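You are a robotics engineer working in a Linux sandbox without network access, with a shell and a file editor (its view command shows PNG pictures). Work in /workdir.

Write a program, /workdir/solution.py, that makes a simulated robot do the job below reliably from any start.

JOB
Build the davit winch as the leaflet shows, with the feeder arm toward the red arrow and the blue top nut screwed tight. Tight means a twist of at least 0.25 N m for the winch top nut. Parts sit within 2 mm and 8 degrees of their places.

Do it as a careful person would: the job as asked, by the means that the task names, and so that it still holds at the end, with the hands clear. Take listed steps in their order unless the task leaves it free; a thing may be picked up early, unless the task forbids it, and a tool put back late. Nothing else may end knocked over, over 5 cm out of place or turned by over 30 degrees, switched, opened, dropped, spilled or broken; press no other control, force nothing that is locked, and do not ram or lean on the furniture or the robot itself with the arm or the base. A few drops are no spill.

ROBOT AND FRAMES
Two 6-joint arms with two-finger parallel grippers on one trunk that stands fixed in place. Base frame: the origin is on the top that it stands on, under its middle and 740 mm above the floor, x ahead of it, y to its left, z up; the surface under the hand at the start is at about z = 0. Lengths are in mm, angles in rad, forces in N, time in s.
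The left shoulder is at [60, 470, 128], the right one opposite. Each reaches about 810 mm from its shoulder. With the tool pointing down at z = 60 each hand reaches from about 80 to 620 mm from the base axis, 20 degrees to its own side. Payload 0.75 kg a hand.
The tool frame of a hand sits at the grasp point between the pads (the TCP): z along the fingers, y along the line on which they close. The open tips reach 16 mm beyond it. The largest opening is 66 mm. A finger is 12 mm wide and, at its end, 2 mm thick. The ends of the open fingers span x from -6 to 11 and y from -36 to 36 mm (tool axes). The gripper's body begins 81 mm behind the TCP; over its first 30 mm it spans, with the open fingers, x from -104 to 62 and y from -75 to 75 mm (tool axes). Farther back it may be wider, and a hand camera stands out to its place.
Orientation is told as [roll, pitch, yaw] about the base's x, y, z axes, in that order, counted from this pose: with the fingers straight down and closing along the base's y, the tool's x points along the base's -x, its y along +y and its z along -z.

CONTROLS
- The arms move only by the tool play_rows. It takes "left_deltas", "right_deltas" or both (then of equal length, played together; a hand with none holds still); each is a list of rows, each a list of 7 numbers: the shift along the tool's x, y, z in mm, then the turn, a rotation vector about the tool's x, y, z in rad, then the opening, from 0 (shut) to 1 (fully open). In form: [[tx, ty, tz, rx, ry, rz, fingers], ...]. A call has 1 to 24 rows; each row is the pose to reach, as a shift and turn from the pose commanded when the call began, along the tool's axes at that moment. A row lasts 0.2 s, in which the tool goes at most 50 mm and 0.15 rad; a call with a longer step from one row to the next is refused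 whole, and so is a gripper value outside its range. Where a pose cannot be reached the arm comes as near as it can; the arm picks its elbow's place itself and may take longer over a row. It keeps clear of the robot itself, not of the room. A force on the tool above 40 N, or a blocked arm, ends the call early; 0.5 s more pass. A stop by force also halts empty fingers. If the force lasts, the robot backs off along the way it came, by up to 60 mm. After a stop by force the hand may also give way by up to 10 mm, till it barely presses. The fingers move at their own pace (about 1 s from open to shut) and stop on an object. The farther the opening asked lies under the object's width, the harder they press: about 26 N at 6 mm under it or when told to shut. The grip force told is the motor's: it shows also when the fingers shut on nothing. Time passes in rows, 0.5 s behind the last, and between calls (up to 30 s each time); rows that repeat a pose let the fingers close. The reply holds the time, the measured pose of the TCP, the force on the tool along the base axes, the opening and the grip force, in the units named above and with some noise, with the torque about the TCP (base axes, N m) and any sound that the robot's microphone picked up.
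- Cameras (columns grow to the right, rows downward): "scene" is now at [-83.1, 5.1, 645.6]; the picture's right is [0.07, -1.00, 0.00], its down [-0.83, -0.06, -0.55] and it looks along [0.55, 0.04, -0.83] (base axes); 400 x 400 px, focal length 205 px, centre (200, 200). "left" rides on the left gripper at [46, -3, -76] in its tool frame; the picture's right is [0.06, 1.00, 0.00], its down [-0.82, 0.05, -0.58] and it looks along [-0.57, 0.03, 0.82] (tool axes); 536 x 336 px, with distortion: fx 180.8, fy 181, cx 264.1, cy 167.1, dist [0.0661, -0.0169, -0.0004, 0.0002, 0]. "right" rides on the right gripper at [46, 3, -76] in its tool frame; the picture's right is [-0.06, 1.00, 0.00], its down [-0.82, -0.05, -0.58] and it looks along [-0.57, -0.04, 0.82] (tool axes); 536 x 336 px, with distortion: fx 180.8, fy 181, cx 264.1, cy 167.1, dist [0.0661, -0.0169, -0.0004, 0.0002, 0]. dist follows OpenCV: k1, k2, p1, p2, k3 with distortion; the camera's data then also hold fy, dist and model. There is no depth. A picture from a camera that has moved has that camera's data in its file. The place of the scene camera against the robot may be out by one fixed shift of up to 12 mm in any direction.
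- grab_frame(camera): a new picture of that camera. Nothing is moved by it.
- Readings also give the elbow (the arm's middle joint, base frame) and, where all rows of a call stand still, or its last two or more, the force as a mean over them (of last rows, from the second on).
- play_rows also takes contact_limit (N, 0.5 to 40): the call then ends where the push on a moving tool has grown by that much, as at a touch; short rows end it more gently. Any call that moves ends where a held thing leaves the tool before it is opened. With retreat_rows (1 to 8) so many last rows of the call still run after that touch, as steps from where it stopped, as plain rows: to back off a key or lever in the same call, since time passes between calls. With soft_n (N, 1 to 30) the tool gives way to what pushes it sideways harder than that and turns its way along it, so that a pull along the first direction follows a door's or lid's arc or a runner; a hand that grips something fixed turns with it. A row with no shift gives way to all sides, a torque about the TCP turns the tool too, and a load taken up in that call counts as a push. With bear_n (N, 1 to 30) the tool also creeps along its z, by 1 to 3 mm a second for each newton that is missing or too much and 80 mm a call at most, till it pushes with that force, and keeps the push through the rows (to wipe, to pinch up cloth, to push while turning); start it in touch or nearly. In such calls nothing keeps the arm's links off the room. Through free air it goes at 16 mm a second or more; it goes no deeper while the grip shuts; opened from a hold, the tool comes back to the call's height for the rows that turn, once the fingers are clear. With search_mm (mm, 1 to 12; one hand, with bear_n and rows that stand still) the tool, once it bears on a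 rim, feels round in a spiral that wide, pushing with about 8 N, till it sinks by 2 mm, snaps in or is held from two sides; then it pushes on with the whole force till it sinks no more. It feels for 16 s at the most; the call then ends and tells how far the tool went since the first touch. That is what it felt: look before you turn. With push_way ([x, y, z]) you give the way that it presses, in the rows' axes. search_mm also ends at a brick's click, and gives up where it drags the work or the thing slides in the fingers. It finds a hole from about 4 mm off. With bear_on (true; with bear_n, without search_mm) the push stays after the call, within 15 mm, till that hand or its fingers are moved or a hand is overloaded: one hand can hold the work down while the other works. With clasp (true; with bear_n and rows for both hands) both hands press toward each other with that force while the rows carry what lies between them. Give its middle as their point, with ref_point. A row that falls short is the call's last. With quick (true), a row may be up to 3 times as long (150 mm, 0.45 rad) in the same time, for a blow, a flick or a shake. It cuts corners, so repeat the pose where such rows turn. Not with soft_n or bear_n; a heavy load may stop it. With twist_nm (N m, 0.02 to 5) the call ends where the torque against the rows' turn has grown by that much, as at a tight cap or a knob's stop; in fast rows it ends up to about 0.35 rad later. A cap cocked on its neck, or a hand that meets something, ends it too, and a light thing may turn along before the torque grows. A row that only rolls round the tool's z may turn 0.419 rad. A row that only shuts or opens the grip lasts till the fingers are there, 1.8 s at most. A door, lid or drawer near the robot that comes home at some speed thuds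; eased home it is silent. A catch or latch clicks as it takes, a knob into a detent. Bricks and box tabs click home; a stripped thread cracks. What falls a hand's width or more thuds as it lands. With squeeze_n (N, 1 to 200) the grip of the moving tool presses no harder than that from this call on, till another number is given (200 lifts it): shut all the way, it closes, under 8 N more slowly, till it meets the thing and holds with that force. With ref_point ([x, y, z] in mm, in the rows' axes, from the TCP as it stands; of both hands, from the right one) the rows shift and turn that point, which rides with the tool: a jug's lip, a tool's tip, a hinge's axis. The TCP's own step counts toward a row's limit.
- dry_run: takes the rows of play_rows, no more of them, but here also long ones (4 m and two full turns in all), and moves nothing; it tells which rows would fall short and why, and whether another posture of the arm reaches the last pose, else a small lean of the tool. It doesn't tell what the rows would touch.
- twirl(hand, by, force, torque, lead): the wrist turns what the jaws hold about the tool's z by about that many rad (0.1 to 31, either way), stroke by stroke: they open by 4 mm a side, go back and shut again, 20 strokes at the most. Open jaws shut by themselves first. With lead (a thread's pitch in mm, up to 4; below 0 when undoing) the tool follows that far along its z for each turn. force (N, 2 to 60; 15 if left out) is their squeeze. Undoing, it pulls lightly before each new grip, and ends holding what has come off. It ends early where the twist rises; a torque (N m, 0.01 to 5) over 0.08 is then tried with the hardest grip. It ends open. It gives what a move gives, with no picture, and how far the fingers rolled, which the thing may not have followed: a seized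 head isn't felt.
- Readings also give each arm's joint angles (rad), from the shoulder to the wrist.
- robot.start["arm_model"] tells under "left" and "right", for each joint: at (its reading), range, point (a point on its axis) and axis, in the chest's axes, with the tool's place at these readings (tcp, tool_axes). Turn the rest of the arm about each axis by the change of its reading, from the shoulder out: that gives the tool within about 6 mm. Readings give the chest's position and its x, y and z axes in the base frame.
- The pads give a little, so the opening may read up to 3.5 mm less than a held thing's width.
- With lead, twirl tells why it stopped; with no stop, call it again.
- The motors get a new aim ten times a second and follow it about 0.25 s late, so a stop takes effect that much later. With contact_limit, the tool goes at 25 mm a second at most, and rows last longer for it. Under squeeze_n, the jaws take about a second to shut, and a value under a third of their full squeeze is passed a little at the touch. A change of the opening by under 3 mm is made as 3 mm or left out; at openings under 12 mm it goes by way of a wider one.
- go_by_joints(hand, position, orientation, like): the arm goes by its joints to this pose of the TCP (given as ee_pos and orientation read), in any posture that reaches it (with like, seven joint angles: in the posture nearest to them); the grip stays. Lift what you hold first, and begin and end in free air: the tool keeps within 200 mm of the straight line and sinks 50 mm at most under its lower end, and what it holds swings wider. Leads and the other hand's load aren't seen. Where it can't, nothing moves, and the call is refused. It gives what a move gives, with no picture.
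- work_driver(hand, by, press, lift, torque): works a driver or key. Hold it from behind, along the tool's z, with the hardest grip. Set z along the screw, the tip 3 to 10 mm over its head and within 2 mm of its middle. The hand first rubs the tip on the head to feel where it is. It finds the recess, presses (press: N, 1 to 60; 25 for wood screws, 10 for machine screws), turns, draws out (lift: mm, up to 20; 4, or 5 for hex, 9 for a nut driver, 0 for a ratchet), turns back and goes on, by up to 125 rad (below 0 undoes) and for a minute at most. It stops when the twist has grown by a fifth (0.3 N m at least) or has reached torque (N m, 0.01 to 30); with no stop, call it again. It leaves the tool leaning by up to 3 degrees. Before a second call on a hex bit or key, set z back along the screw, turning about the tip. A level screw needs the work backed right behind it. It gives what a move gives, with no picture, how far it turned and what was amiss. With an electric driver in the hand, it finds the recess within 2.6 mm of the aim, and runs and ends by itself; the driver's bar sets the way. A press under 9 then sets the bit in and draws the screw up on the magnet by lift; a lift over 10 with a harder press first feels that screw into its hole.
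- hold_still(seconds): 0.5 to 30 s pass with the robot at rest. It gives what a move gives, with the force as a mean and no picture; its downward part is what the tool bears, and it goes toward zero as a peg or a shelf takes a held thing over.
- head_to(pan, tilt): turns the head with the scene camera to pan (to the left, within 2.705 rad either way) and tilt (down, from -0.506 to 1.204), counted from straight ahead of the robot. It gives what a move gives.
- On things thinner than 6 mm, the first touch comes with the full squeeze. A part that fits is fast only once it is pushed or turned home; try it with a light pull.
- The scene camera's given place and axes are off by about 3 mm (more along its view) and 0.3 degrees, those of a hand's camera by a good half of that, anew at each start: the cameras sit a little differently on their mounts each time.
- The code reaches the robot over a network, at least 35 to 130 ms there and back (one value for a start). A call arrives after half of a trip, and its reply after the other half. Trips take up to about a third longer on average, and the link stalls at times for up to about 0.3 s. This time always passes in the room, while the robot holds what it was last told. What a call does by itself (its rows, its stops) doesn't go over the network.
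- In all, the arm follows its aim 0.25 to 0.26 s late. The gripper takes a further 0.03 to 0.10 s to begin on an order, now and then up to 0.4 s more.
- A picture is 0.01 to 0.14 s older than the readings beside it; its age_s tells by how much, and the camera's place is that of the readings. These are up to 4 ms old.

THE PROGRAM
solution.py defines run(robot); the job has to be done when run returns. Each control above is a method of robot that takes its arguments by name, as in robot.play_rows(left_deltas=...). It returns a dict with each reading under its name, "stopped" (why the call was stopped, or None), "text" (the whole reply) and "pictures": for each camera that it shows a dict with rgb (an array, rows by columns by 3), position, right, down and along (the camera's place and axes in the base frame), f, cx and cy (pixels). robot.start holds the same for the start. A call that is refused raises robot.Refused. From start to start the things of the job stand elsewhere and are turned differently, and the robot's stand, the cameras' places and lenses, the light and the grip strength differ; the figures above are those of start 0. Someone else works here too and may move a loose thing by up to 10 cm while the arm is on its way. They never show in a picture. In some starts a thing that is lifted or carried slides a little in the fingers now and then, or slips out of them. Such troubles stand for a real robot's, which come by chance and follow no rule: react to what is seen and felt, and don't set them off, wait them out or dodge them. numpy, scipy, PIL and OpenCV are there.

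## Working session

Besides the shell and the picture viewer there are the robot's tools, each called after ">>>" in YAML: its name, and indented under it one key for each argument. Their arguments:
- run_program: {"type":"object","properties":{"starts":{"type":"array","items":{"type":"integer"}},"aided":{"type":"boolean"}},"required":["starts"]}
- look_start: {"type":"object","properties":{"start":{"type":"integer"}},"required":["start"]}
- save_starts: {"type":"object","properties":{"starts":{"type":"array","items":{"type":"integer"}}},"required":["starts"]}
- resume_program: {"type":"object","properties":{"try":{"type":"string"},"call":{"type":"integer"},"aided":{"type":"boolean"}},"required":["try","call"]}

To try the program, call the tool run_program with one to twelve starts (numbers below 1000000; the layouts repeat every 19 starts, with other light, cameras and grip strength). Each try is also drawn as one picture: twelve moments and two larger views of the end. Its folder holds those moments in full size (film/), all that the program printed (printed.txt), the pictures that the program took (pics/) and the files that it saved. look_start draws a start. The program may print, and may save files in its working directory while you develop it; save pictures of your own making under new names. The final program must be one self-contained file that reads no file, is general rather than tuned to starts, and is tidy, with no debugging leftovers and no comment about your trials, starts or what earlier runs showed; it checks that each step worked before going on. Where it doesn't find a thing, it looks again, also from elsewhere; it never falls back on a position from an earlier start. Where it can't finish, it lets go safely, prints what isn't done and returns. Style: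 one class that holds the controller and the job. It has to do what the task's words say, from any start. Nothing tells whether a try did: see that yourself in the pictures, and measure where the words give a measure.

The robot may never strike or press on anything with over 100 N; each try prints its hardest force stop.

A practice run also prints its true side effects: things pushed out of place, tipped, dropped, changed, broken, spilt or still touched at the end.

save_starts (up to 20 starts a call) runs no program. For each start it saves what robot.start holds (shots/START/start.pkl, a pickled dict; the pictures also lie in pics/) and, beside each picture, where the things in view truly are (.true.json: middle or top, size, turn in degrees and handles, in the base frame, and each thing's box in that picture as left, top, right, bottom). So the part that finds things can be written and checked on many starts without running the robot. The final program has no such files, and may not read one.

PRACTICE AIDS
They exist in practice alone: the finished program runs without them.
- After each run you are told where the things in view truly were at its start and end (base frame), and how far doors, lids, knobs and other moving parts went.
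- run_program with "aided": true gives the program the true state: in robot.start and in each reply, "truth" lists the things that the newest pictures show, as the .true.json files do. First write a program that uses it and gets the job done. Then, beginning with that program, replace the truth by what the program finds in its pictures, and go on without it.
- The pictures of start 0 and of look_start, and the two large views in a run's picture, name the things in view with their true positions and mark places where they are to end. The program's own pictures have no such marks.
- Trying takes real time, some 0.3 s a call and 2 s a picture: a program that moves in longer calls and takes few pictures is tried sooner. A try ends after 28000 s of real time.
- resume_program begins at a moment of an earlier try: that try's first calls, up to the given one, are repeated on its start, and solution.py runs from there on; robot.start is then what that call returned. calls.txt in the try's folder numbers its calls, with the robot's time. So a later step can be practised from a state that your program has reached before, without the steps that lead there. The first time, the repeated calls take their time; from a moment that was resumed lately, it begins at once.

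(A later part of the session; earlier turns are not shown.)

View /workdir/runs/030_start110/film.png

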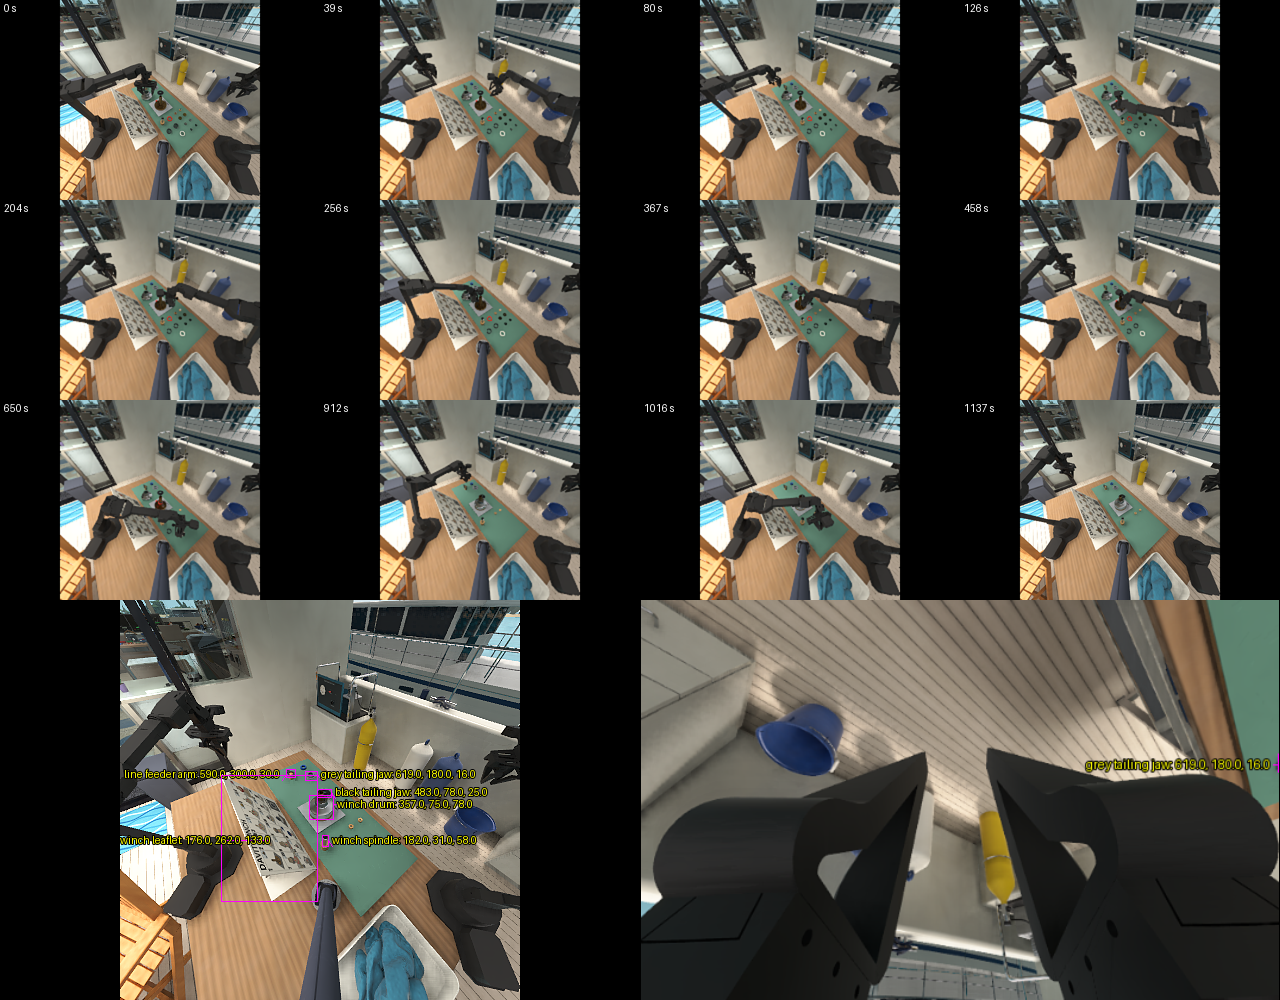

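```bash
cd /workdir; cat dev/off.py | head -80; cat dev/z13.py; ls runs/030_start110/vw | sed -n '1,400p' | tr '\n' ' ' | tail -c 900
```

```text
import sys,glob,pickle,time; sys.path[:0]=['/workdir/dev','/workdir/src']
from built import *
import vis0
np.set_printoptions(precision=2,suppress=True,linewidth=200)
FALLEN={k:f for k,f in STRAYS if f.standing}
IDX=[0,1,3,4,5,6]
def toolpose(rep,h): return pose(Rotation.from_euler('xyz',rep[h+'_orientation']).as_matrix()@POINTING_DOWN,rep[h+'_ee_pos'])
def mkarm(S,h):
    a=arm_dimensions(S['arm_model'][h],np.array([0,0,128.])); a.name=h
    a.given=inverse(toolpose(S,h))@camera_pose(S['pictures'][h])
    r=fit_outline(make_view(S['pictures'][h]),lambda eye:finger_outline(66),inverse(a.given),spread_of([1.3,1.3,2],.002),(12,7,4,2,2),frame=np.eye(4))
    a.mount=inverse(r.pose); a.errors=np.zeros(23); a.doubt=np.diag(ERROR_SPREAD**2); a.q=None
    return a
def mkview(a,p):
    v=make_view(p); v.read=v.camera@inverse(a.given); v.joints=joints_for(a,v.read)
    if v.joints is None: v.joints=np.array(p['rep'][a.name+'_joint angles'])[IDX]*([-1,1,1,-1,1,-1] if a.name=='left' else 1)
    mask_fingers(v,a.mount,p['rep'][a.name+'_finger_gap']); aim(a,v); return v
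def aim(a,v): v.camera=true_pose(a,v.joints,v.read)[0]@a.mount
PED=upright([357.3,74.3,0],math.pi/4)
def overlay(v,items,sc=2):
    im=None
    for M,out in items:
        e=out(inverse(M)[:3,3]); P=apply(M,e[:,:3]); uv=project(v,P); ok=(P[:,2]>15)&in_sight(v,uv)
        im=vis0.draw({'rgb':v.rgb},uv[ok],sc,img=im)
    return im
def loadv(run,n):
    d,name,v=pickle.load(open(f'/workdir/runs/{run}/vw/{int(n):04d}.pkl','rb')); w=Winch.__new__(Winch); w.__dict__.update(d)
    for p in w.loose+w.fitted: p.form=(FALLEN if getattr(p.form,'standing',None) else SHAPES)[p.kind]
    w.letdowns=[]; w.failed_holds=[]
    a=[a for a in w.arms if a.name==name][0]; v=Record(**v); v.soft=cv2.GaussianBlur(v.rgb.astype(np.float32),(0,0),.6); v.blind=np.zeros(v.rgb.shape[:2],np.uint8); mask_fingers(v,a.mount,a.gap)
    return w,a,v
def zoom(v,items,c=(264,122),h=40,S=400,blind=True):
    sc=S/(2*h); im=cv2.warpAffine(v.rgb,np.array([[sc,0,(h-c[0])*sc],[0,sc,(h-c[1])*sc]]),(S,S),flags=cv2.INTER_CUBIC); im=(255*(im/255.)**.65).astype(np.uint8)
    for i,(M,out) in enumerate(items):
        e=out(inverse(M)[:3,3]); Q=apply(M,e[:,:3]); uv=project(v,Q); ok=(Q[:,2]>15)&(in_sight(v,uv) if blind else True)
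        for u in uv[ok]: cv2.circle(im,tuple(np.round((u-c+h)*sc*4).astype(int).tolist()),5,[(0,255,255),(255,0,255),(255,255,0)][i%3],-1,cv2.LINE_AA,2)
    return np.ascontiguousarray(im[::-1,::-1])
def sheet(ims,cols=4,f='/tmp/m1.png'):
    ims=ims+[0*ims[0]]*(-len(ims)%cols); vis0.save(f,np.vstack([np.hstack(ims[i:i+cols]) for i in range(0,len(ims),cols)]))
from off import *
# whole pictures with all loose parts' outlines as known at a later view
run=sys.argv[1]; ims=[]
for n in sys.argv[2:]:
    w,a,v=loadv(run,n); it=[(inverse(v.camera)@p.place,lambda e,p=p:part_outline(p.form,e)) for p in w.loose if p is not a.held]
    im=cv2.resize(v.rgb,None,fx=1.5,fy=1.5,interpolation=cv2.INTER_CUBIC); im=(255*(im/255.)**.7).astype(np.uint8)
    for M,out in it:
        e=out(inverse(M)[:3,3]); Q=apply(M,e[:,:3]); uv=project(v,Q); ok=(Q[:,2]>15)&in_sight(v,uv)
        for u in uv[ok][::2]: cv2.circle(im,tuple(np.round(u*1.5).astype(int).tolist()),1,(0,255,255),-1)
    im=np.ascontiguousarray(im[::-1,::-1]); cv2.putText(im,'%s %s'%(run,n),(5,20),0,.6,(255,255,0),2); ims.append(im)
sheet(ims,2)
0503.pkl 0505.pkl 0507.pkl 0509.pkl 0511.pkl 0513.pkl 0515.pkl 0517.pkl 0519.pkl 0521.pkl 0523.pkl 0526.pkl 0528.pkl 0532.pkl 0534.pkl 0536.pkl 0538.pkl 0540.pkl 0543.pkl 0548.pkl 0549.pkl 0551.pkl 0553.pkl 0555.pkl 0557.pkl 0559.pkl 0561.pkl 0564.pkl 0566.pkl 0568.pkl 0571.pkl 0573.pkl 0575.pkl 0577.pkl 0579.pkl 0581.pkl 0583.pkl 0585.pkl 0589.pkl 0590.pkl 0591.pkl 0593.pkl 0595.pkl 0597.pkl 0600.pkl 0602.pkl 0604.pkl 0606.pkl 0608.pkl 0610.pkl 0612.pkl 0614.pkl 0616.pkl 0618.pkl 0620.pkl 0622.pkl 0625.pkl 0628.pkl 0629.pkl 0630.pkl 0632.pkl 0634.pkl 0636.pkl 0638.pkl 0640.pkl 0642.pkl 0644.pkl 0646.pkl 0648.pkl 0650.pkl 0652.pkl 0654.pkl 0656.pkl 0659.pkl 0661.pkl 0663.pkl 0665.pkl 0668.pkl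 0670.pkl 0671.pkl 0672.pkl 0674.pkl 0676.pkl 0678.pkl 0680.pkl 0682.pkl 0684.pkl 0686.pkl 0688.pkl 0690.pkl 0692.pkl 0694.pkl 0697.pkl 0699.pkl 0701.pkl 0703.pkl 0705.pkl 0708.pkl 0710.pkl 0712.pkl 
```

```bash
cd /workdir; cat src/c_shapes.py src/e_plan.py
```

```text
from b_vision import *  #DEV


# ---------------------------------------------------------------- the kit
# A thing's frame has its origin under its axis. Tiers are (radius, bottom, top), rims (radius, level)
# and prisms (counter-clockwise corners, bottom, top).

MAT, TALLEST, BESIDE_MAT = 9.0, 110.0, 60.0
PADS = np.array([3.0, 0.0, 11.5])
LEAFLET = Record(length=420, foot=-96, ridge=50, height=265)
SOCKET, POCKET = 36.25, 36.2
PLATE = [(90, 85), (-90, 85), (-90, -85), (90, -85)]
ARROW = [(86.65, 0), (64.85, 15.3), (64.85, -15.3)]
POCKET_WALL = np.array([(9, 2.3), (-5.5, 5.3), (-8.7, 3), (-8.7, -3), (-5.5, -5.3), (9, -2.3)])
PLATE_TOP, DISC_TOP, POCKET_TOP, SOCKET_TOP, COLLAR_TOP, POST_TOP = 20.2, 36.0, 43.2, 45.2, 66.8, 161.0
PEDESTAL = [(0, 0, 60, PLATE_TOP, 35), (0, 0, 18.1, 35, COLLAR_TOP), (0, 0, 13.9, COLLAR_TOP, 141),
            (0, 0, 12.5, 141, 153), (0, 0, 11, 153, POST_TOP)]


def hexagon(flats):
    return np.array([flats / math.sqrt(3) * heading(math.pi / 6 + k * math.pi / 3)[:2] for k in range(6)])


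def toothed(teeth, root, tip, foot, land, height, first):
    """A gear; foot and land are the shares of a pitch that a tooth takes at root and tip, first is a tooth's angle."""
    pitch = TURN / teeth
    steps = [(root, -foot), (tip, -land), (tip, land), (root, foot)]
    corners = [r * heading(first + (k + share / 2) * pitch)[:2] for k in range(teeth) for r, share in steps]
    return dict(prisms=[(np.array(corners), 0, height)], period=pitch, yaws=5,
                across=first + TURN / 4 + (np.arange(teeth) + 0.5) * pitch)


def shape(height, radius, hold, face, colour, across=np.radians(np.arange(0, 360, 10)), middle=0.0, **more):
    """A kind of part.

    hold:   the level of the fingertips on it, and its width there
    face:   a ring (level, inner and outer radius) by whose colour it is told, and that colour's range
    across: the hand's yaws, in the part's frame, at which the fingers lie well on it; middle is the pads' x
    tilts:  how far the hand may lean when it takes it
    period: the turn after which it looks the same (0 if round); it is sought at so many yaws within that
    rests:  the level at which it lies in the kit, and holder the tiers of what it stands in there
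    bulk:   cylinders (x, radius, bottom, top) that take up its room
    weight: in kg, where it matters to the arm
    shows:  the share of its upper edges that has to show when it is seated
    """
    usual = dict(tiers=[], rims=[], prisms=[], tilts=np.radians([0, 10, 20, 28, 36, 44]), period=0.0, yaws=1, rests=MAT,
                 holder=[], bulk=[(0, radius, 0, height)], weight=0.0, shows=0.45, standing=None)
    holds = [Record(yaw=yaw, width=width, x=x) for yaw, width, x in np.broadcast(across, hold[1], middle)]
    return Record(height=height, radius=radius, level=hold[0], holds=holds, face=face, colour=np.array(colour),
                  **{**usual, **more})


PAWL = np.array([(8.6, 1.45), (-5.75, 4.9), (-8.5, 2.4), (-8.5, -2.4), (-5.75, -4.9), (8.6, -1.45)])
FEEDER_ARM = np.array([(45.5, -7.4), (45.5, 7.4), (21, 7.4), (21, -7.4)])
JAW_BULK = [(0, 37.5, 0, 4.9), (0, 24, 4.9, 13.6)]
STEEL = [(-0.85, 0.18, 0.01), (1.0, 0.36, 0.18)]
WOOD = [(-0.25, 0.36, -0.26), (0.45, 0.57, -0.08)]
SHAPES = {
    'pawl': shape(19, 9, (9.5, [9.5] * 4 + [17.1] * 2), (19, 0, 3), STEEL, prisms=[(PAWL, 0, 19)], period=TURN,
                  yaws=31, across=np.radians([13.5, -13.5, 166.5, -166.5, 90, -90]), middle=[-3.5] * 4 + [0] * 2,
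                  bulk=[(-3.5, 5, 0, 19), (4.5, 4, 0, 19)]),
    'axle': shape(31, 4, (14, 8), (9.3, 7, 10), WOOD, tiers=[(4.05, 1.4, 30.8)], holder=[(11, 0, 9.3)]),
    'large gear': shape(10, 16.1, (2, 32), (10, 5.5, 12.5), [(-0.9, 0.34, -0.62), (0.6, 0.58, -0.16)],
                        rims=[(4.15, 10)], **toothed(16, 13.6, 16.15, 0.69, 0.32, 10, 0.14)),
    'small gear': shape(10, 11.6, (2, 23), (10, 5.2, 8.5), STEEL,
                        rims=[(4.15, 10)], **toothed(11, 9.1, 11.65, 0.68, 0.32, 10, 0.21)),
    'thrust ring': shape(7.6, 23.5, (1.2, 47), (7.4, 16, 22), [(-0.4, 0.95, -0.2), (0.4, 1.7, 0.12)],
                         tiers=[(23.5, 0, 7.4)], rims=[(14.35, 7.4)]),
    'bearing': shape(15.6, 19.6, (3.5, 39), (15.5, 15.5, 18.5), [(-0.8, 0.1, 0.03), (0.2, 0.35, 0.19)],
                     tiers=[(19.65, 0, 15.5)], rims=[(14.35, 15.5)]),
    'spacer': shape(9, 19, (1.5, 38), (8.9, 15.5, 18), [(0.5, 0.22, 0.0), (1.2, 0.42, 0.16)],
                    tiers=[(19, 0, 8.9)], rims=[(14.35, 8.9)]),
    'drum': shape(79, 59, (64, 56), (79, 21.5, 26.5), STEEL, tiers=[(28, 58, 79)], rims=[(19.92, 79)],
                  bulk=[(0, 59, 0, 42), (0, 48, 42, 53), (0, 28, 53, 79)], weight=0.5),
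    'black jaw': shape(13.6, 37, (5.5, 48), (13.4, 16.5, 22.5), [(-0.95, 0.17, 0.07), (-0.35, 0.34, 0.21)],
                       tiers=[(37, 0, 1.9), (24, 4.9, 13.4)], rims=[(15.2, 13.4)], bulk=JAW_BULK),
    'grey jaw': shape(13.6, 37, (5.5, 48), (13.4, 16.5, 22.5), [(-0.15, 0.17, 0.07), (0.7, 0.34, 0.21)],
                      tiers=[(37.5, 3, 4.9), (24, 4.6, 13.4)], rims=[(14.9, 13.4)], bulk=JAW_BULK),
    'feeder arm': shape(8.3, 21, (2.2, 39.5), (8.3, 15, 19.5), STEEL, tiers=[(20.9, 0, 8.3)], period=TURN, yaws=31,
                        prisms=[(hexagon(24.1), 8.3, 8.3), (FEEDER_ARM, 8.3, 8.3)], rests=38.2, holder=[(18, -29, 0)],
                        bulk=[(0, 21, 0, 8.3), (27, 8, 0, 8.3), (40, 8, -24, 8.3)],
                        across=np.radians([-150, -30, 30, 150])),
    'spindle': shape(97, 10.8, (87.5, 21.6), (34.5, 11, 16.5), WOOD, tiers=[(8.05, 4.2, 85.5), (10.8, 85.5, 96.3)],
                     rims=[(7.85, 97.1)], holder=[(17.9, 0, 34.5)], bulk=[(0, 8, 0, 85.5), (0, 10.8, 85.5, 97)],
                     shows=0.58),
    'top nut': shape(14, 20, (3, 40), (14, 13, 17.5), [(-0.5, -0.25, 0.36), (0.3, 0.18, 0.8)],
                     rims=[(11.6, 14)], **toothed(12, 18.6, 20.1, 0.75, 0.28, 14, 0.19)),
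}


def fallen(kind, axis, level, widths, middle, ends=2, slope=0.0, roll=0.0, **more):
    """A tall part that lies on its side, with its axis at this height and its foot toward x.

    The widths are for the hand behind its head, behind its foot, and on either side. Held in one of the first ways
    (as many as it has ends to stand on), it can be stood up on the end that is ahead of the hand.
    """
    standing, half = SHAPES[kind], SHAPES[kind].height / 2
    lies = pose(rot(1, slope - TURN / 4) @ rot(2, roll), axis * UP) @ pose(p=-half * UP)
    bulk = [(x, min(widths) / 2 + 2, 0, axis + 6) for x in np.linspace(5 - half, half - 5, round(half / 6))]
    form = shape(2 * axis, min(widths) / 2, (level, widths), (axis + 2, 0, 2.5), STEEL,
                 np.radians([0, 180, 90, -90])[:len(widths)], middle, standing=standing, lies=lies, bulk=bulk,
                 ends=ends, tilts=np.radians([10, 28, 36, 44, 50]), **more)
    for hold, turn in zip(form.holds, (np.eye(4), pose(rot(0, math.pi), 2 * half * UP))):
        hold.stands = lies @ turn
    return form


# The forms that parts may take once they are dropped or knocked over.
STRAYS = [('pawl', fallen('pawl', 3.42, 0.2, [17.3, 17.3, 19, 19], 0, roll=-1.807, period=TURN, yaws=31)),
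          ('axle', fallen('axle', 4.05, 0.2, [8, 8], [-5.5, 5.5], period=TURN / 2, yaws=20)),
          ('axle', shape(31, 4, (14, 8), (30.8, 0, 3), STEEL, tiers=SHAPES['axle'].tiers)),
          ('spindle', fallen('spindle', 9.55, 4.3, [21.6, 16.1], [-45, -3], 1, slope=0.034, period=TURN, yaws=110))]


def step(kind, x, y, seat, *gates, yaw=0.0):
    """A part's place on the pedestal, and the levels from which it is guided on its way down to it."""
    return Record(kind=kind, seat=upright((x, y, seat), yaw), gates=gates)


POST = (POST_TOP, 153, 141)
STEPS = [step('pawl', 0, POCKET, DISC_TOP, POCKET_TOP), step('pawl', 0, -POCKET, DISC_TOP, POCKET_TOP, yaw=math.pi),
         *[step('axle', side * SOCKET, 0, 36.5, SOCKET_TOP) for side in (1, -1)],
         *[step('large gear', side * SOCKET, 0, 45.8, 67.5) for side in (1, -1)],
         *[step('small gear', side * SOCKET, 0, 55.8, 67.5) for side in (1, -1)],
         step('thrust ring', 0, 0, 67.8, *POST), step('bearing', 0, 0, 75.6, *POST), step('spacer', 0, 0, 91.8, *POST),
         step('bearing', 0, 0, 100.5, *POST), step('drum', 0, 0, 38.5, POST_TOP, 80),
         step('black jaw', 0, 0, 117.5, *POST), step('grey jaw', 0, 0, 131.2, *POST),
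         step('feeder arm', 0, 0, 144.3, POST_TOP, 153), step('spindle', 0, 0, 75.5, POST_TOP),
         step('top nut', 0, 0, 159, 172.5)]
THREAD = Record(pitch=2.0, end=153.0, tight=0.25)


def end_edges(edges, eye, way):
    """What shows of an edge round a thing's top (way 1) or bottom (way -1)."""
    return edges if way * (eye[2] - edges[0, 2]) > 0 else facing(edges, eye)


def prism_edges(corners, low, high, eye):
    if len(corners) > 8 or low == high:
        return loop(corners, high, 3.5, 0.25)
    edges = [end_edges(loop(corners, z, 1.2, 0.2), eye, way) for z, way in ((high, 1), (low, -1))]
    sides = np.roll(corners, -1, 0) - corners
    shows = sides[:, 1] * (eye[0] - corners[:, 0]) - sides[:, 0] * (eye[1] - corners[:, 1]) > 0
    for corner in corners[shows != np.roll(shows, 1)]:
        edges.append(segment([*corner, low], [*corner, high], 12, 0.07))
    return np.vstack(edges)


def part_outline(form, eye, tiers=()):
    """The edges of a part that show from the eye; further tiers are those of its holder."""
    if form.standing:
        edges = part_outline(form.standing, apply(inverse(form.lies), eye))
        return np.c_[apply(form.lies, edges[:, :3]), edges[:, 3:] @ form.lies[:3, :3].T]
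    tiers = list(form.tiers) + list(tiers)
    edges = [rim(radius, z) for radius, z in form.rims] + [prism_edges(*prism, eye) for prism in form.prisms]
    for radius, low, high in tiers:
        edges += [end_edges(rim(radius, high), eye, 1), end_edges(rim(radius, low), eye, -1),
                  flanks(radius, low, high, eye, count=int(np.clip((high - low) / 1.8, 1, 18)))]
    edges = np.vstack(edges)
    hidden = behind(edges[:, :3], eye, [(0, 0, *tier) for tier in tiers])
    for radius, low, high in tiers:
        hidden |= (norm(edges[:, :2]) < radius - 1) & (edges[:, 2] > low - 0.1) & (edges[:, 2] < high - 0.1)
    return edges[~hidden]


PEDESTAL_EDGES = np.vstack(
    [loop(PLATE, PLATE_TOP, 9, 0.06), loop(ARROW, PLATE_TOP, 5), rim(8.35, POST_TOP, count=24),
     rim(10.8, POST_TOP, count=24), rim(18.1, COLLAR_TOP, count=24)]
    + [rim(radius, SOCKET_TOP, (side * SOCKET, 0)) for side in (1, -1) for radius in (4.2, 8.42)]
    + [loop(side * (POCKET_WALL + (0, POCKET)), POCKET_TOP, 3.5, 0.25) for side in (1, -1)])


def pedestal_outline(eye, covers=()):
    """The edges of the pedestal that show; covers are the cylinders of what stands on or before it."""
    edges = np.vstack([PEDESTAL_EDGES, rim(60, 34.7), facing(rim(60, PLATE_TOP), eye),
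                       flanks(18.1, DISC_TOP, COLLAR_TOP, eye, count=6), flanks(13.9, COLLAR_TOP, 141, eye, count=14)])
    hidden = behind(edges[:, :3], eye, PEDESTAL, 0.8)
    for x, y, radius, low, high in covers:
        hidden |= behind(edges[:, :3], eye, [(x, y, radius, low, high)], 1.5)
        hidden |= (norm(edges[:, :2] - (x, y)) < radius + 0.5) & (edges[:, 2] > low - 1) & (edges[:, 2] < high + 0.5)
    return edges[~hidden]


# ---------------------------------------------------------------- the gripper (tool frame)

def finger_outline(gap):
    edges = []
    for side in (1, -1):
        near, far, inner, back, outer = [(x, side * (gap / 2 + y), z) for x, y, z in (
            (8.1, 0, 15.1), (-1.6, 0, 15.1), (-17.6, 4.33, -30.9), (8.1, 2.48, 15.1), (14.6, 14.85, -15.9))]
        edges += [segment(near, far, 6, 0.2), segment(far, inner, 14, 0.05), segment(back, outer, 14, 0.05)]
    return np.vstack(edges)


FINGER_TIP = np.array([(8.1, 0, 15.1), (-1.6, 0, 15.1), (8.1, 2.5, 15.1), (-17.6, 4.3, -30.9), (14.6, 15, -15.9),
                       (17, 0, -16), (25, 2, -45), (-25, 4, -55)])
FINGER_ROOT = np.array([(16, 9, -16), (14.6, 15, -15.9), (17, 40, -38), (24, 45, -50), (30, 3, -62), (-27, 5, -66),
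                        (27, 45, -70)])


def mask_fingers(view, mount, gap):
    for side in (1, -1):
        for piece in (FINGER_TIP, FINGER_ROOT):
            blot(view, apply(inverse(mount), (piece + (0, gap / 2, 0)) * (1, side, 1)), 3)
    view.blind[int(view.centre[1] + 0.85 * view.focal[1]):] = 1
from d_find import *  #DEV


# ---------------------------------------------------------------- room for the arms

MAST = (0, 10, 50, 0, 700)
HAND_BODY = np.vstack([block((-27, 0, 27), np.linspace(-75, 75, 11), (-77,)),
                       block((-27, 27), np.linspace(-75, 75, 11), (-100,)),
                       block((-104, -88, -72, -57), (-22, 0, 22), (-85, -130)),
                       block((-42, 45, 62), (-20, 0, 20), (-81, -110)), block((-35, 35), (-40, 0, 40), (-135, -170))])


def hand_points(gap):
    """Points on the surface of the gripper, in the tool's frame."""
    z = np.array([15.5, 8, 0, -10, -20, -30, -42, -55, -66])
    far, near = np.interp(-z, (-15.5, 55), (-3, -27)), np.interp(-z, (-15.5, 55), (8.5, 30))
    thick = np.interp(-z, (-15.5, 10, 40, 55), (2.5, 8.5, 23, 32))
    finger = np.vstack([np.c_[x, gap / 2 + y, z] for x in (far, (far + near) / 2, near) for y in (0 * z, thick)])
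    return np.vstack([finger, finger * (1, -1, 1), HAND_BODY])


def part_points(form):
    return np.vstack([rim(radius, z, (x, 0), 12)[:, :3] for x, radius, low, high in form.bulk for z in (low, high)])


def cylinders_of(bulk, place):
    """Rows of (x, y, radius, bottom, top) for a thing at this place."""
    z = place[2, 3]
    return [(*apply(place, (x, 0, 0))[:2], radius, z + low, z + high) for x, radius, low, high in bulk]


def holder_of(part):
    return cylinders_of([(0, *tier) for tier in part.holder], part.place)


def sunk_depth(holder):
    """How far a part has to be lifted to come free of its holder."""
    return max([max(high, 8) for _, _, high in holder] + [0])


def bulk_of(part):
    return cylinders_of(part.form.bulk, part.place) + holder_of(part)


def beyond(*gaps):
    gaps = np.stack(np.broadcast_arrays(*gaps), -1)
    return norm(np.maximum(gaps, 0)) + np.minimum(gaps.max(-1), 0)


def from_leaflet(leaflet, points):
    along, across, z = apply(inverse(leaflet), points).T
    off = np.c_[across - LEAFLET.ridge, z - LEAFLET.height]
    slopes = np.where(off[:, :1] < 0, LEAFLET.foot, -LEAFLET.foot) - LEAFLET.ridge
    slopes = np.c_[slopes, np.full(len(z), -LEAFLET.height)]
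    off -= np.clip((off * slopes).sum(1) / (slopes ** 2).sum(1), 0, 1)[:, None] * slopes
    return beyond(abs(along) - LEAFLET.length / 2, norm(off) * np.where(off[:, 1] > 0, 1, -1))


def clearance(room, points, floor=True):
    """How near these points come to anything in the room; low things may stand anywhere beside the mat."""
    low, high = points.min(0), points.max(0)
    things = room.cylinders
    reach = things[:, 2:3] + 40
    things = things[((things[:, :2] > low[:2] - reach) & (things[:, :2] < high[:2] + reach)).all(1)
                    & (things[:, 4] > low[2] - 40)]
    x, y, z = apply(inverse(room.pedestal), points).T
    least = min(40.0, beyond(abs(x) - 90, abs(y) - 85, z - PLATE_TOP).min(), low[2] - room.floor if floor else 40.0,
                from_leaflet(room.leaflet, points).min() - 8)
    inside = (room.mat.half + 26 - abs(apply(inverse(room.mat.place), points)[:, :2])).min(1)
    least = min(least, beyond(inside, points[:, 2] - BESIDE_MAT).min())
    if len(things):
        radial = np.hypot(points[:, :1] - things[:, 0], points[:, 1:2] - things[:, 1]) - things[:, 2]
        least = min(least, beyond(radial, points[:, 2:] - things[:, 4]).min())
    return least


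def from_mast(points):
    return (norm(points[:, :2] - MAST[:2]) - MAST[2]).min()


def link_clearance(room, arm, q):
    """How far the surfaces of upper arm and forearm stay from the leaflet and the mast."""
    _, points, axes = forward(arm, q)
    shoulder, elbow, wrist = points[1:4] + arm.errors[FOOT]
    corner = shoulder + arm.upper * math.cos(arm.bend) * (math.sin(q[1]) * heading(q[0]) + math.cos(q[1]) * UP)
    share = np.linspace(0.1, 1, 24)[:, None]
    points = np.vstack([a + share * (b - a) + side * width * axes[1] for side in (-1, 0, 1)
                        for a, b, width in ((shoulder, corner, 50), (elbow, wrist, 30))])
    return min(from_leaflet(room.leaflet, points).min(), from_mast(points)) - 24


def strain(room, arm, tool):
    """How awkward this pose is for the arm; infinite if it is out of range or the links have no room."""
    q = joints_for(arm, shifted(tool, -arm.errors[FOOT]))
    if q is None or not 0.3 < q[4] < 2.1 or abs(q[3]) > 1.9 or q[2] < 0.25:
        return math.inf
    if (q < arm.limits[:, 0] + 0.12).any() or (q > arm.limits[:, 1] - 0.12).any():
        return math.inf
    spare = link_clearance(room, arm, q)
    if spare < -16:
        return math.inf
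    return (8 * max(0.0, 1 - spare / 25) ** 2 + 30 * max(0.0, 0.85 - q[2]) ** 2 + 0.5 * q[3] ** 2 + 0.05 * q[5] ** 2
            + 8 * max(0.0, q[4] - 1.8) ** 2 + 8 * max(0.0, 0.7 - q[4]) ** 2)


def grasp_pose(form, place, hold, tilt):
    """The tool's pose with the pads across the part's axis and the lowest point of the fingers at their level."""
    R = tool_axes(hold.yaw, tilt)
    tcp = (hold.x, 0, 0) - R @ PADS
    tcp[2] = form.level - min((R @ (x, 0, 15.5))[2] for x in (-2, 8.3))
    return place @ pose(R, tcp)


def hold_cost(room, arm, tool, points, rise):
    """The cost of having the hand here and moving it up by rise.

    It grows as the arm is strained, the fingers are short of room, the camera can't see the ground, or much the
    same hold has failed before.
    """
    cost = strain(room, arm, tool)
    if cost < math.inf:
        cost = max(cost, strain(room, arm, shifted(tool, (rise + 25) * UP)))
    points = apply(tool, points)
    if cost == math.inf or apply(tool, HAND_BODY)[:, 2].min() < MAT + 8:
        return math.inf
    free = clearance(room, np.vstack([points + up * UP for up in (0, 12, 30)]), floor=False)
    if free < 1:
        return math.inf
    tilt = -math.asin(tool[2, 0])
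    cost += 6 * sum(norm(to_vector(inverse(hold) @ tool) * (1, 1, 1, 70, 70, 70)) < 20 for hold in room.failed_holds)
    return (cost + 6 * max(0.0, 1 - free / 8) ** 2 + 8 * max(0.0, 1 - from_mast(points) / 35) ** 2
            + 2 * (tilt - 0.2) ** 2 + 30 * max(0.0, tilt - 1.05 + points[:, 2].min() / 300))


def hold_costs(room, arms, form, place, rise, slack, holds=None):
    """The cost of each way to hold a part at this place, by arm, tilt and hold; the fingers are to open by slack."""
    costs = []
    for hold in holds or form.holds:
        points = np.vstack([hand_points(hold.width), hand_points(min(66, hold.width + slack))[:-len(HAND_BODY)]])
        costs.append([[hold_cost(room, arm, grasp_pose(form, place, hold, tilt), points, rise) for tilt in form.tilts]
                      for arm in arms])
    return np.moveaxis(costs, 0, -1)


def setting_down(form, costs, goal, gates):
    """The ways to end a leg at the goal, with the part turned as far as it looks the same.

    Their costs go by arm, tilt, hold and ending, their goals by hold and ending.
    """
    yaws = np.array([hold.yaw for hold in form.holds])
    turns = yaws - yaws[:, None]
    alike = abs(wrap(turns, form.period)) < 1e-6 if form.period else np.full(turns.shape, True)
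    return Record(costs=np.where(alike, costs[..., None, :], math.inf), gates=gates, rights=False,
                  goals=[[goal @ pose(rot(2, turn)) for turn in row] for row in turns])


def standing_up(room, arms, form, places, gates):
    """The ways to end a leg with a fallen part upright at one of these places, turned as it suits the hand."""
    goals = [place @ pose(rot(2, turn)) for place in places for turn in np.arange(0, TURN, TURN / 18)]
    costs = np.full((len(arms), len(form.tilts), len(form.holds), len(goals)), math.inf)
    for i, hold in enumerate(form.holds[:form.ends]):
        for j, goal in enumerate(goals):
            rise = max([goal[2, 3], *gates]) - goal[2, 3]
            costs[..., i, j] = hold_costs(room, arms, form, goal @ inverse(hold.stands), rise, 8, [hold])[..., 0]
    return Record(costs=costs, gates=gates, rights=True, goals=[goals] * len(form.holds))


def best_leg(form, arms, from_costs, endings):
    """The cheapest way to take a part at one place and to end in one of the given ways."""
    costs = from_costs[..., None] + endings.costs
    a, t, i, j = np.unravel_index(costs.argmin(), costs.shape)
    return Record(cost=costs[a, t, i, j], form=form, arm=arms[a], tilt=form.tilts[t], hold=form.holds[i],
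                  goal=endings.goals[i][j], gates=endings.gates, rights=endings.rights)


def vantages(room, arm, target, distance):
    """Poses of the tool from which its camera has the target well in view, the best first."""
    found, points = [], hand_points(66)
    natural = math.atan2(*(target - arm.shoulder)[1::-1])
    for swing, slope, _ in np.radians(block((-60, -40, -20, 0, 20, 40, 60), (40, 50, 60, 70, 80), (0,))):
        R = tool_axes(natural + swing, math.radians(82) - slope)
        eye = target + distance * (math.sin(slope) * UP - math.cos(slope) * heading(natural + swing))
        tool = pose(R, eye - R @ arm.mount[:3, 3])
        cost = strain(room, arm, tool) + 6 * (slope - 1.2) ** 2
        if cost < 6 and clearance(room, apply(tool, points)) > 19:
            found.append(Record(cost=cost, tool=tool))
    return sorted(found, key=lambda vantage: vantage.cost)


def route(room, arm, start, goal, points):
    """Joint angles along a free way between two poses of the tool, or None.

    If need be the tool rises at either end, and the waist or the wrist turns before or after the other joints.
    """
    def sweep(a, b):
        count = int(abs(b - a) @ (600, 600, 450, 150, 200, 80) / 25) + 1
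        return a + np.arange(1, count + 1)[:, None] / count * (b - a)

    def free(qs, margin):
        return all(clearance(room, apply(shifted(forward(arm, q)[0], arm.errors[FOOT]), points)) > margin
                   and link_clearance(room, arm, q) > spare for q in qs)

    def column(end):
        steps = [within_reach(arm, end)]
        margin = min(6.0, clearance(room, apply(end, points)) - 1.5)
        for rise in range(30, 301, 30):
            higher = within_reach(arm, shifted(end, rise * UP))
            if higher is None or not 0.2 < higher[4] < 2.15 or not free([higher], margin):
                break
            steps.append(higher)
        return steps

    ends = [within_reach(arm, end) for end in (start, goal)]
    if ends[0] is None or ends[1] is None:
        return None
    spare = min(10.0, *[link_clearance(room, arm, q) - 2 for q in ends])
    ups, downs = column(start), column(goal)
    pairs = sorted(np.ndindex(len(ups), len(downs)), key=lambda p: (sum(p), abs(p[0] - p[1])))
    joint = np.arange(6)
    direct, detours = [joint < 0], [joint == 0, joint != 0, joint == 5, joint != 5]
    for margin, ways in ((18, direct), (9, direct), (14, detours), (3, direct + detours)):
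        roomy = [[free([q], margin) for q in steps] for steps in (ups, downs)]
        for i, j, first in ((i, j, first) for i, j in pairs if roomy[0][i] and roomy[1][j] for first in ways):
            corner = np.where(first, downs[j], ups[i])
            across = np.vstack([sweep(ups[i], corner), sweep(corner, downs[j])])
            if free(across[::3], margin) and free(across, margin):
                return np.array(ups[:i + 1] + list(across) + downs[:j][::-1])
    return None
```

```bash
cd /workdir/dev; python3 z13.py 030_start110 540 551 553 583 2>&1 | tail -3
```

```text
(no output)
```

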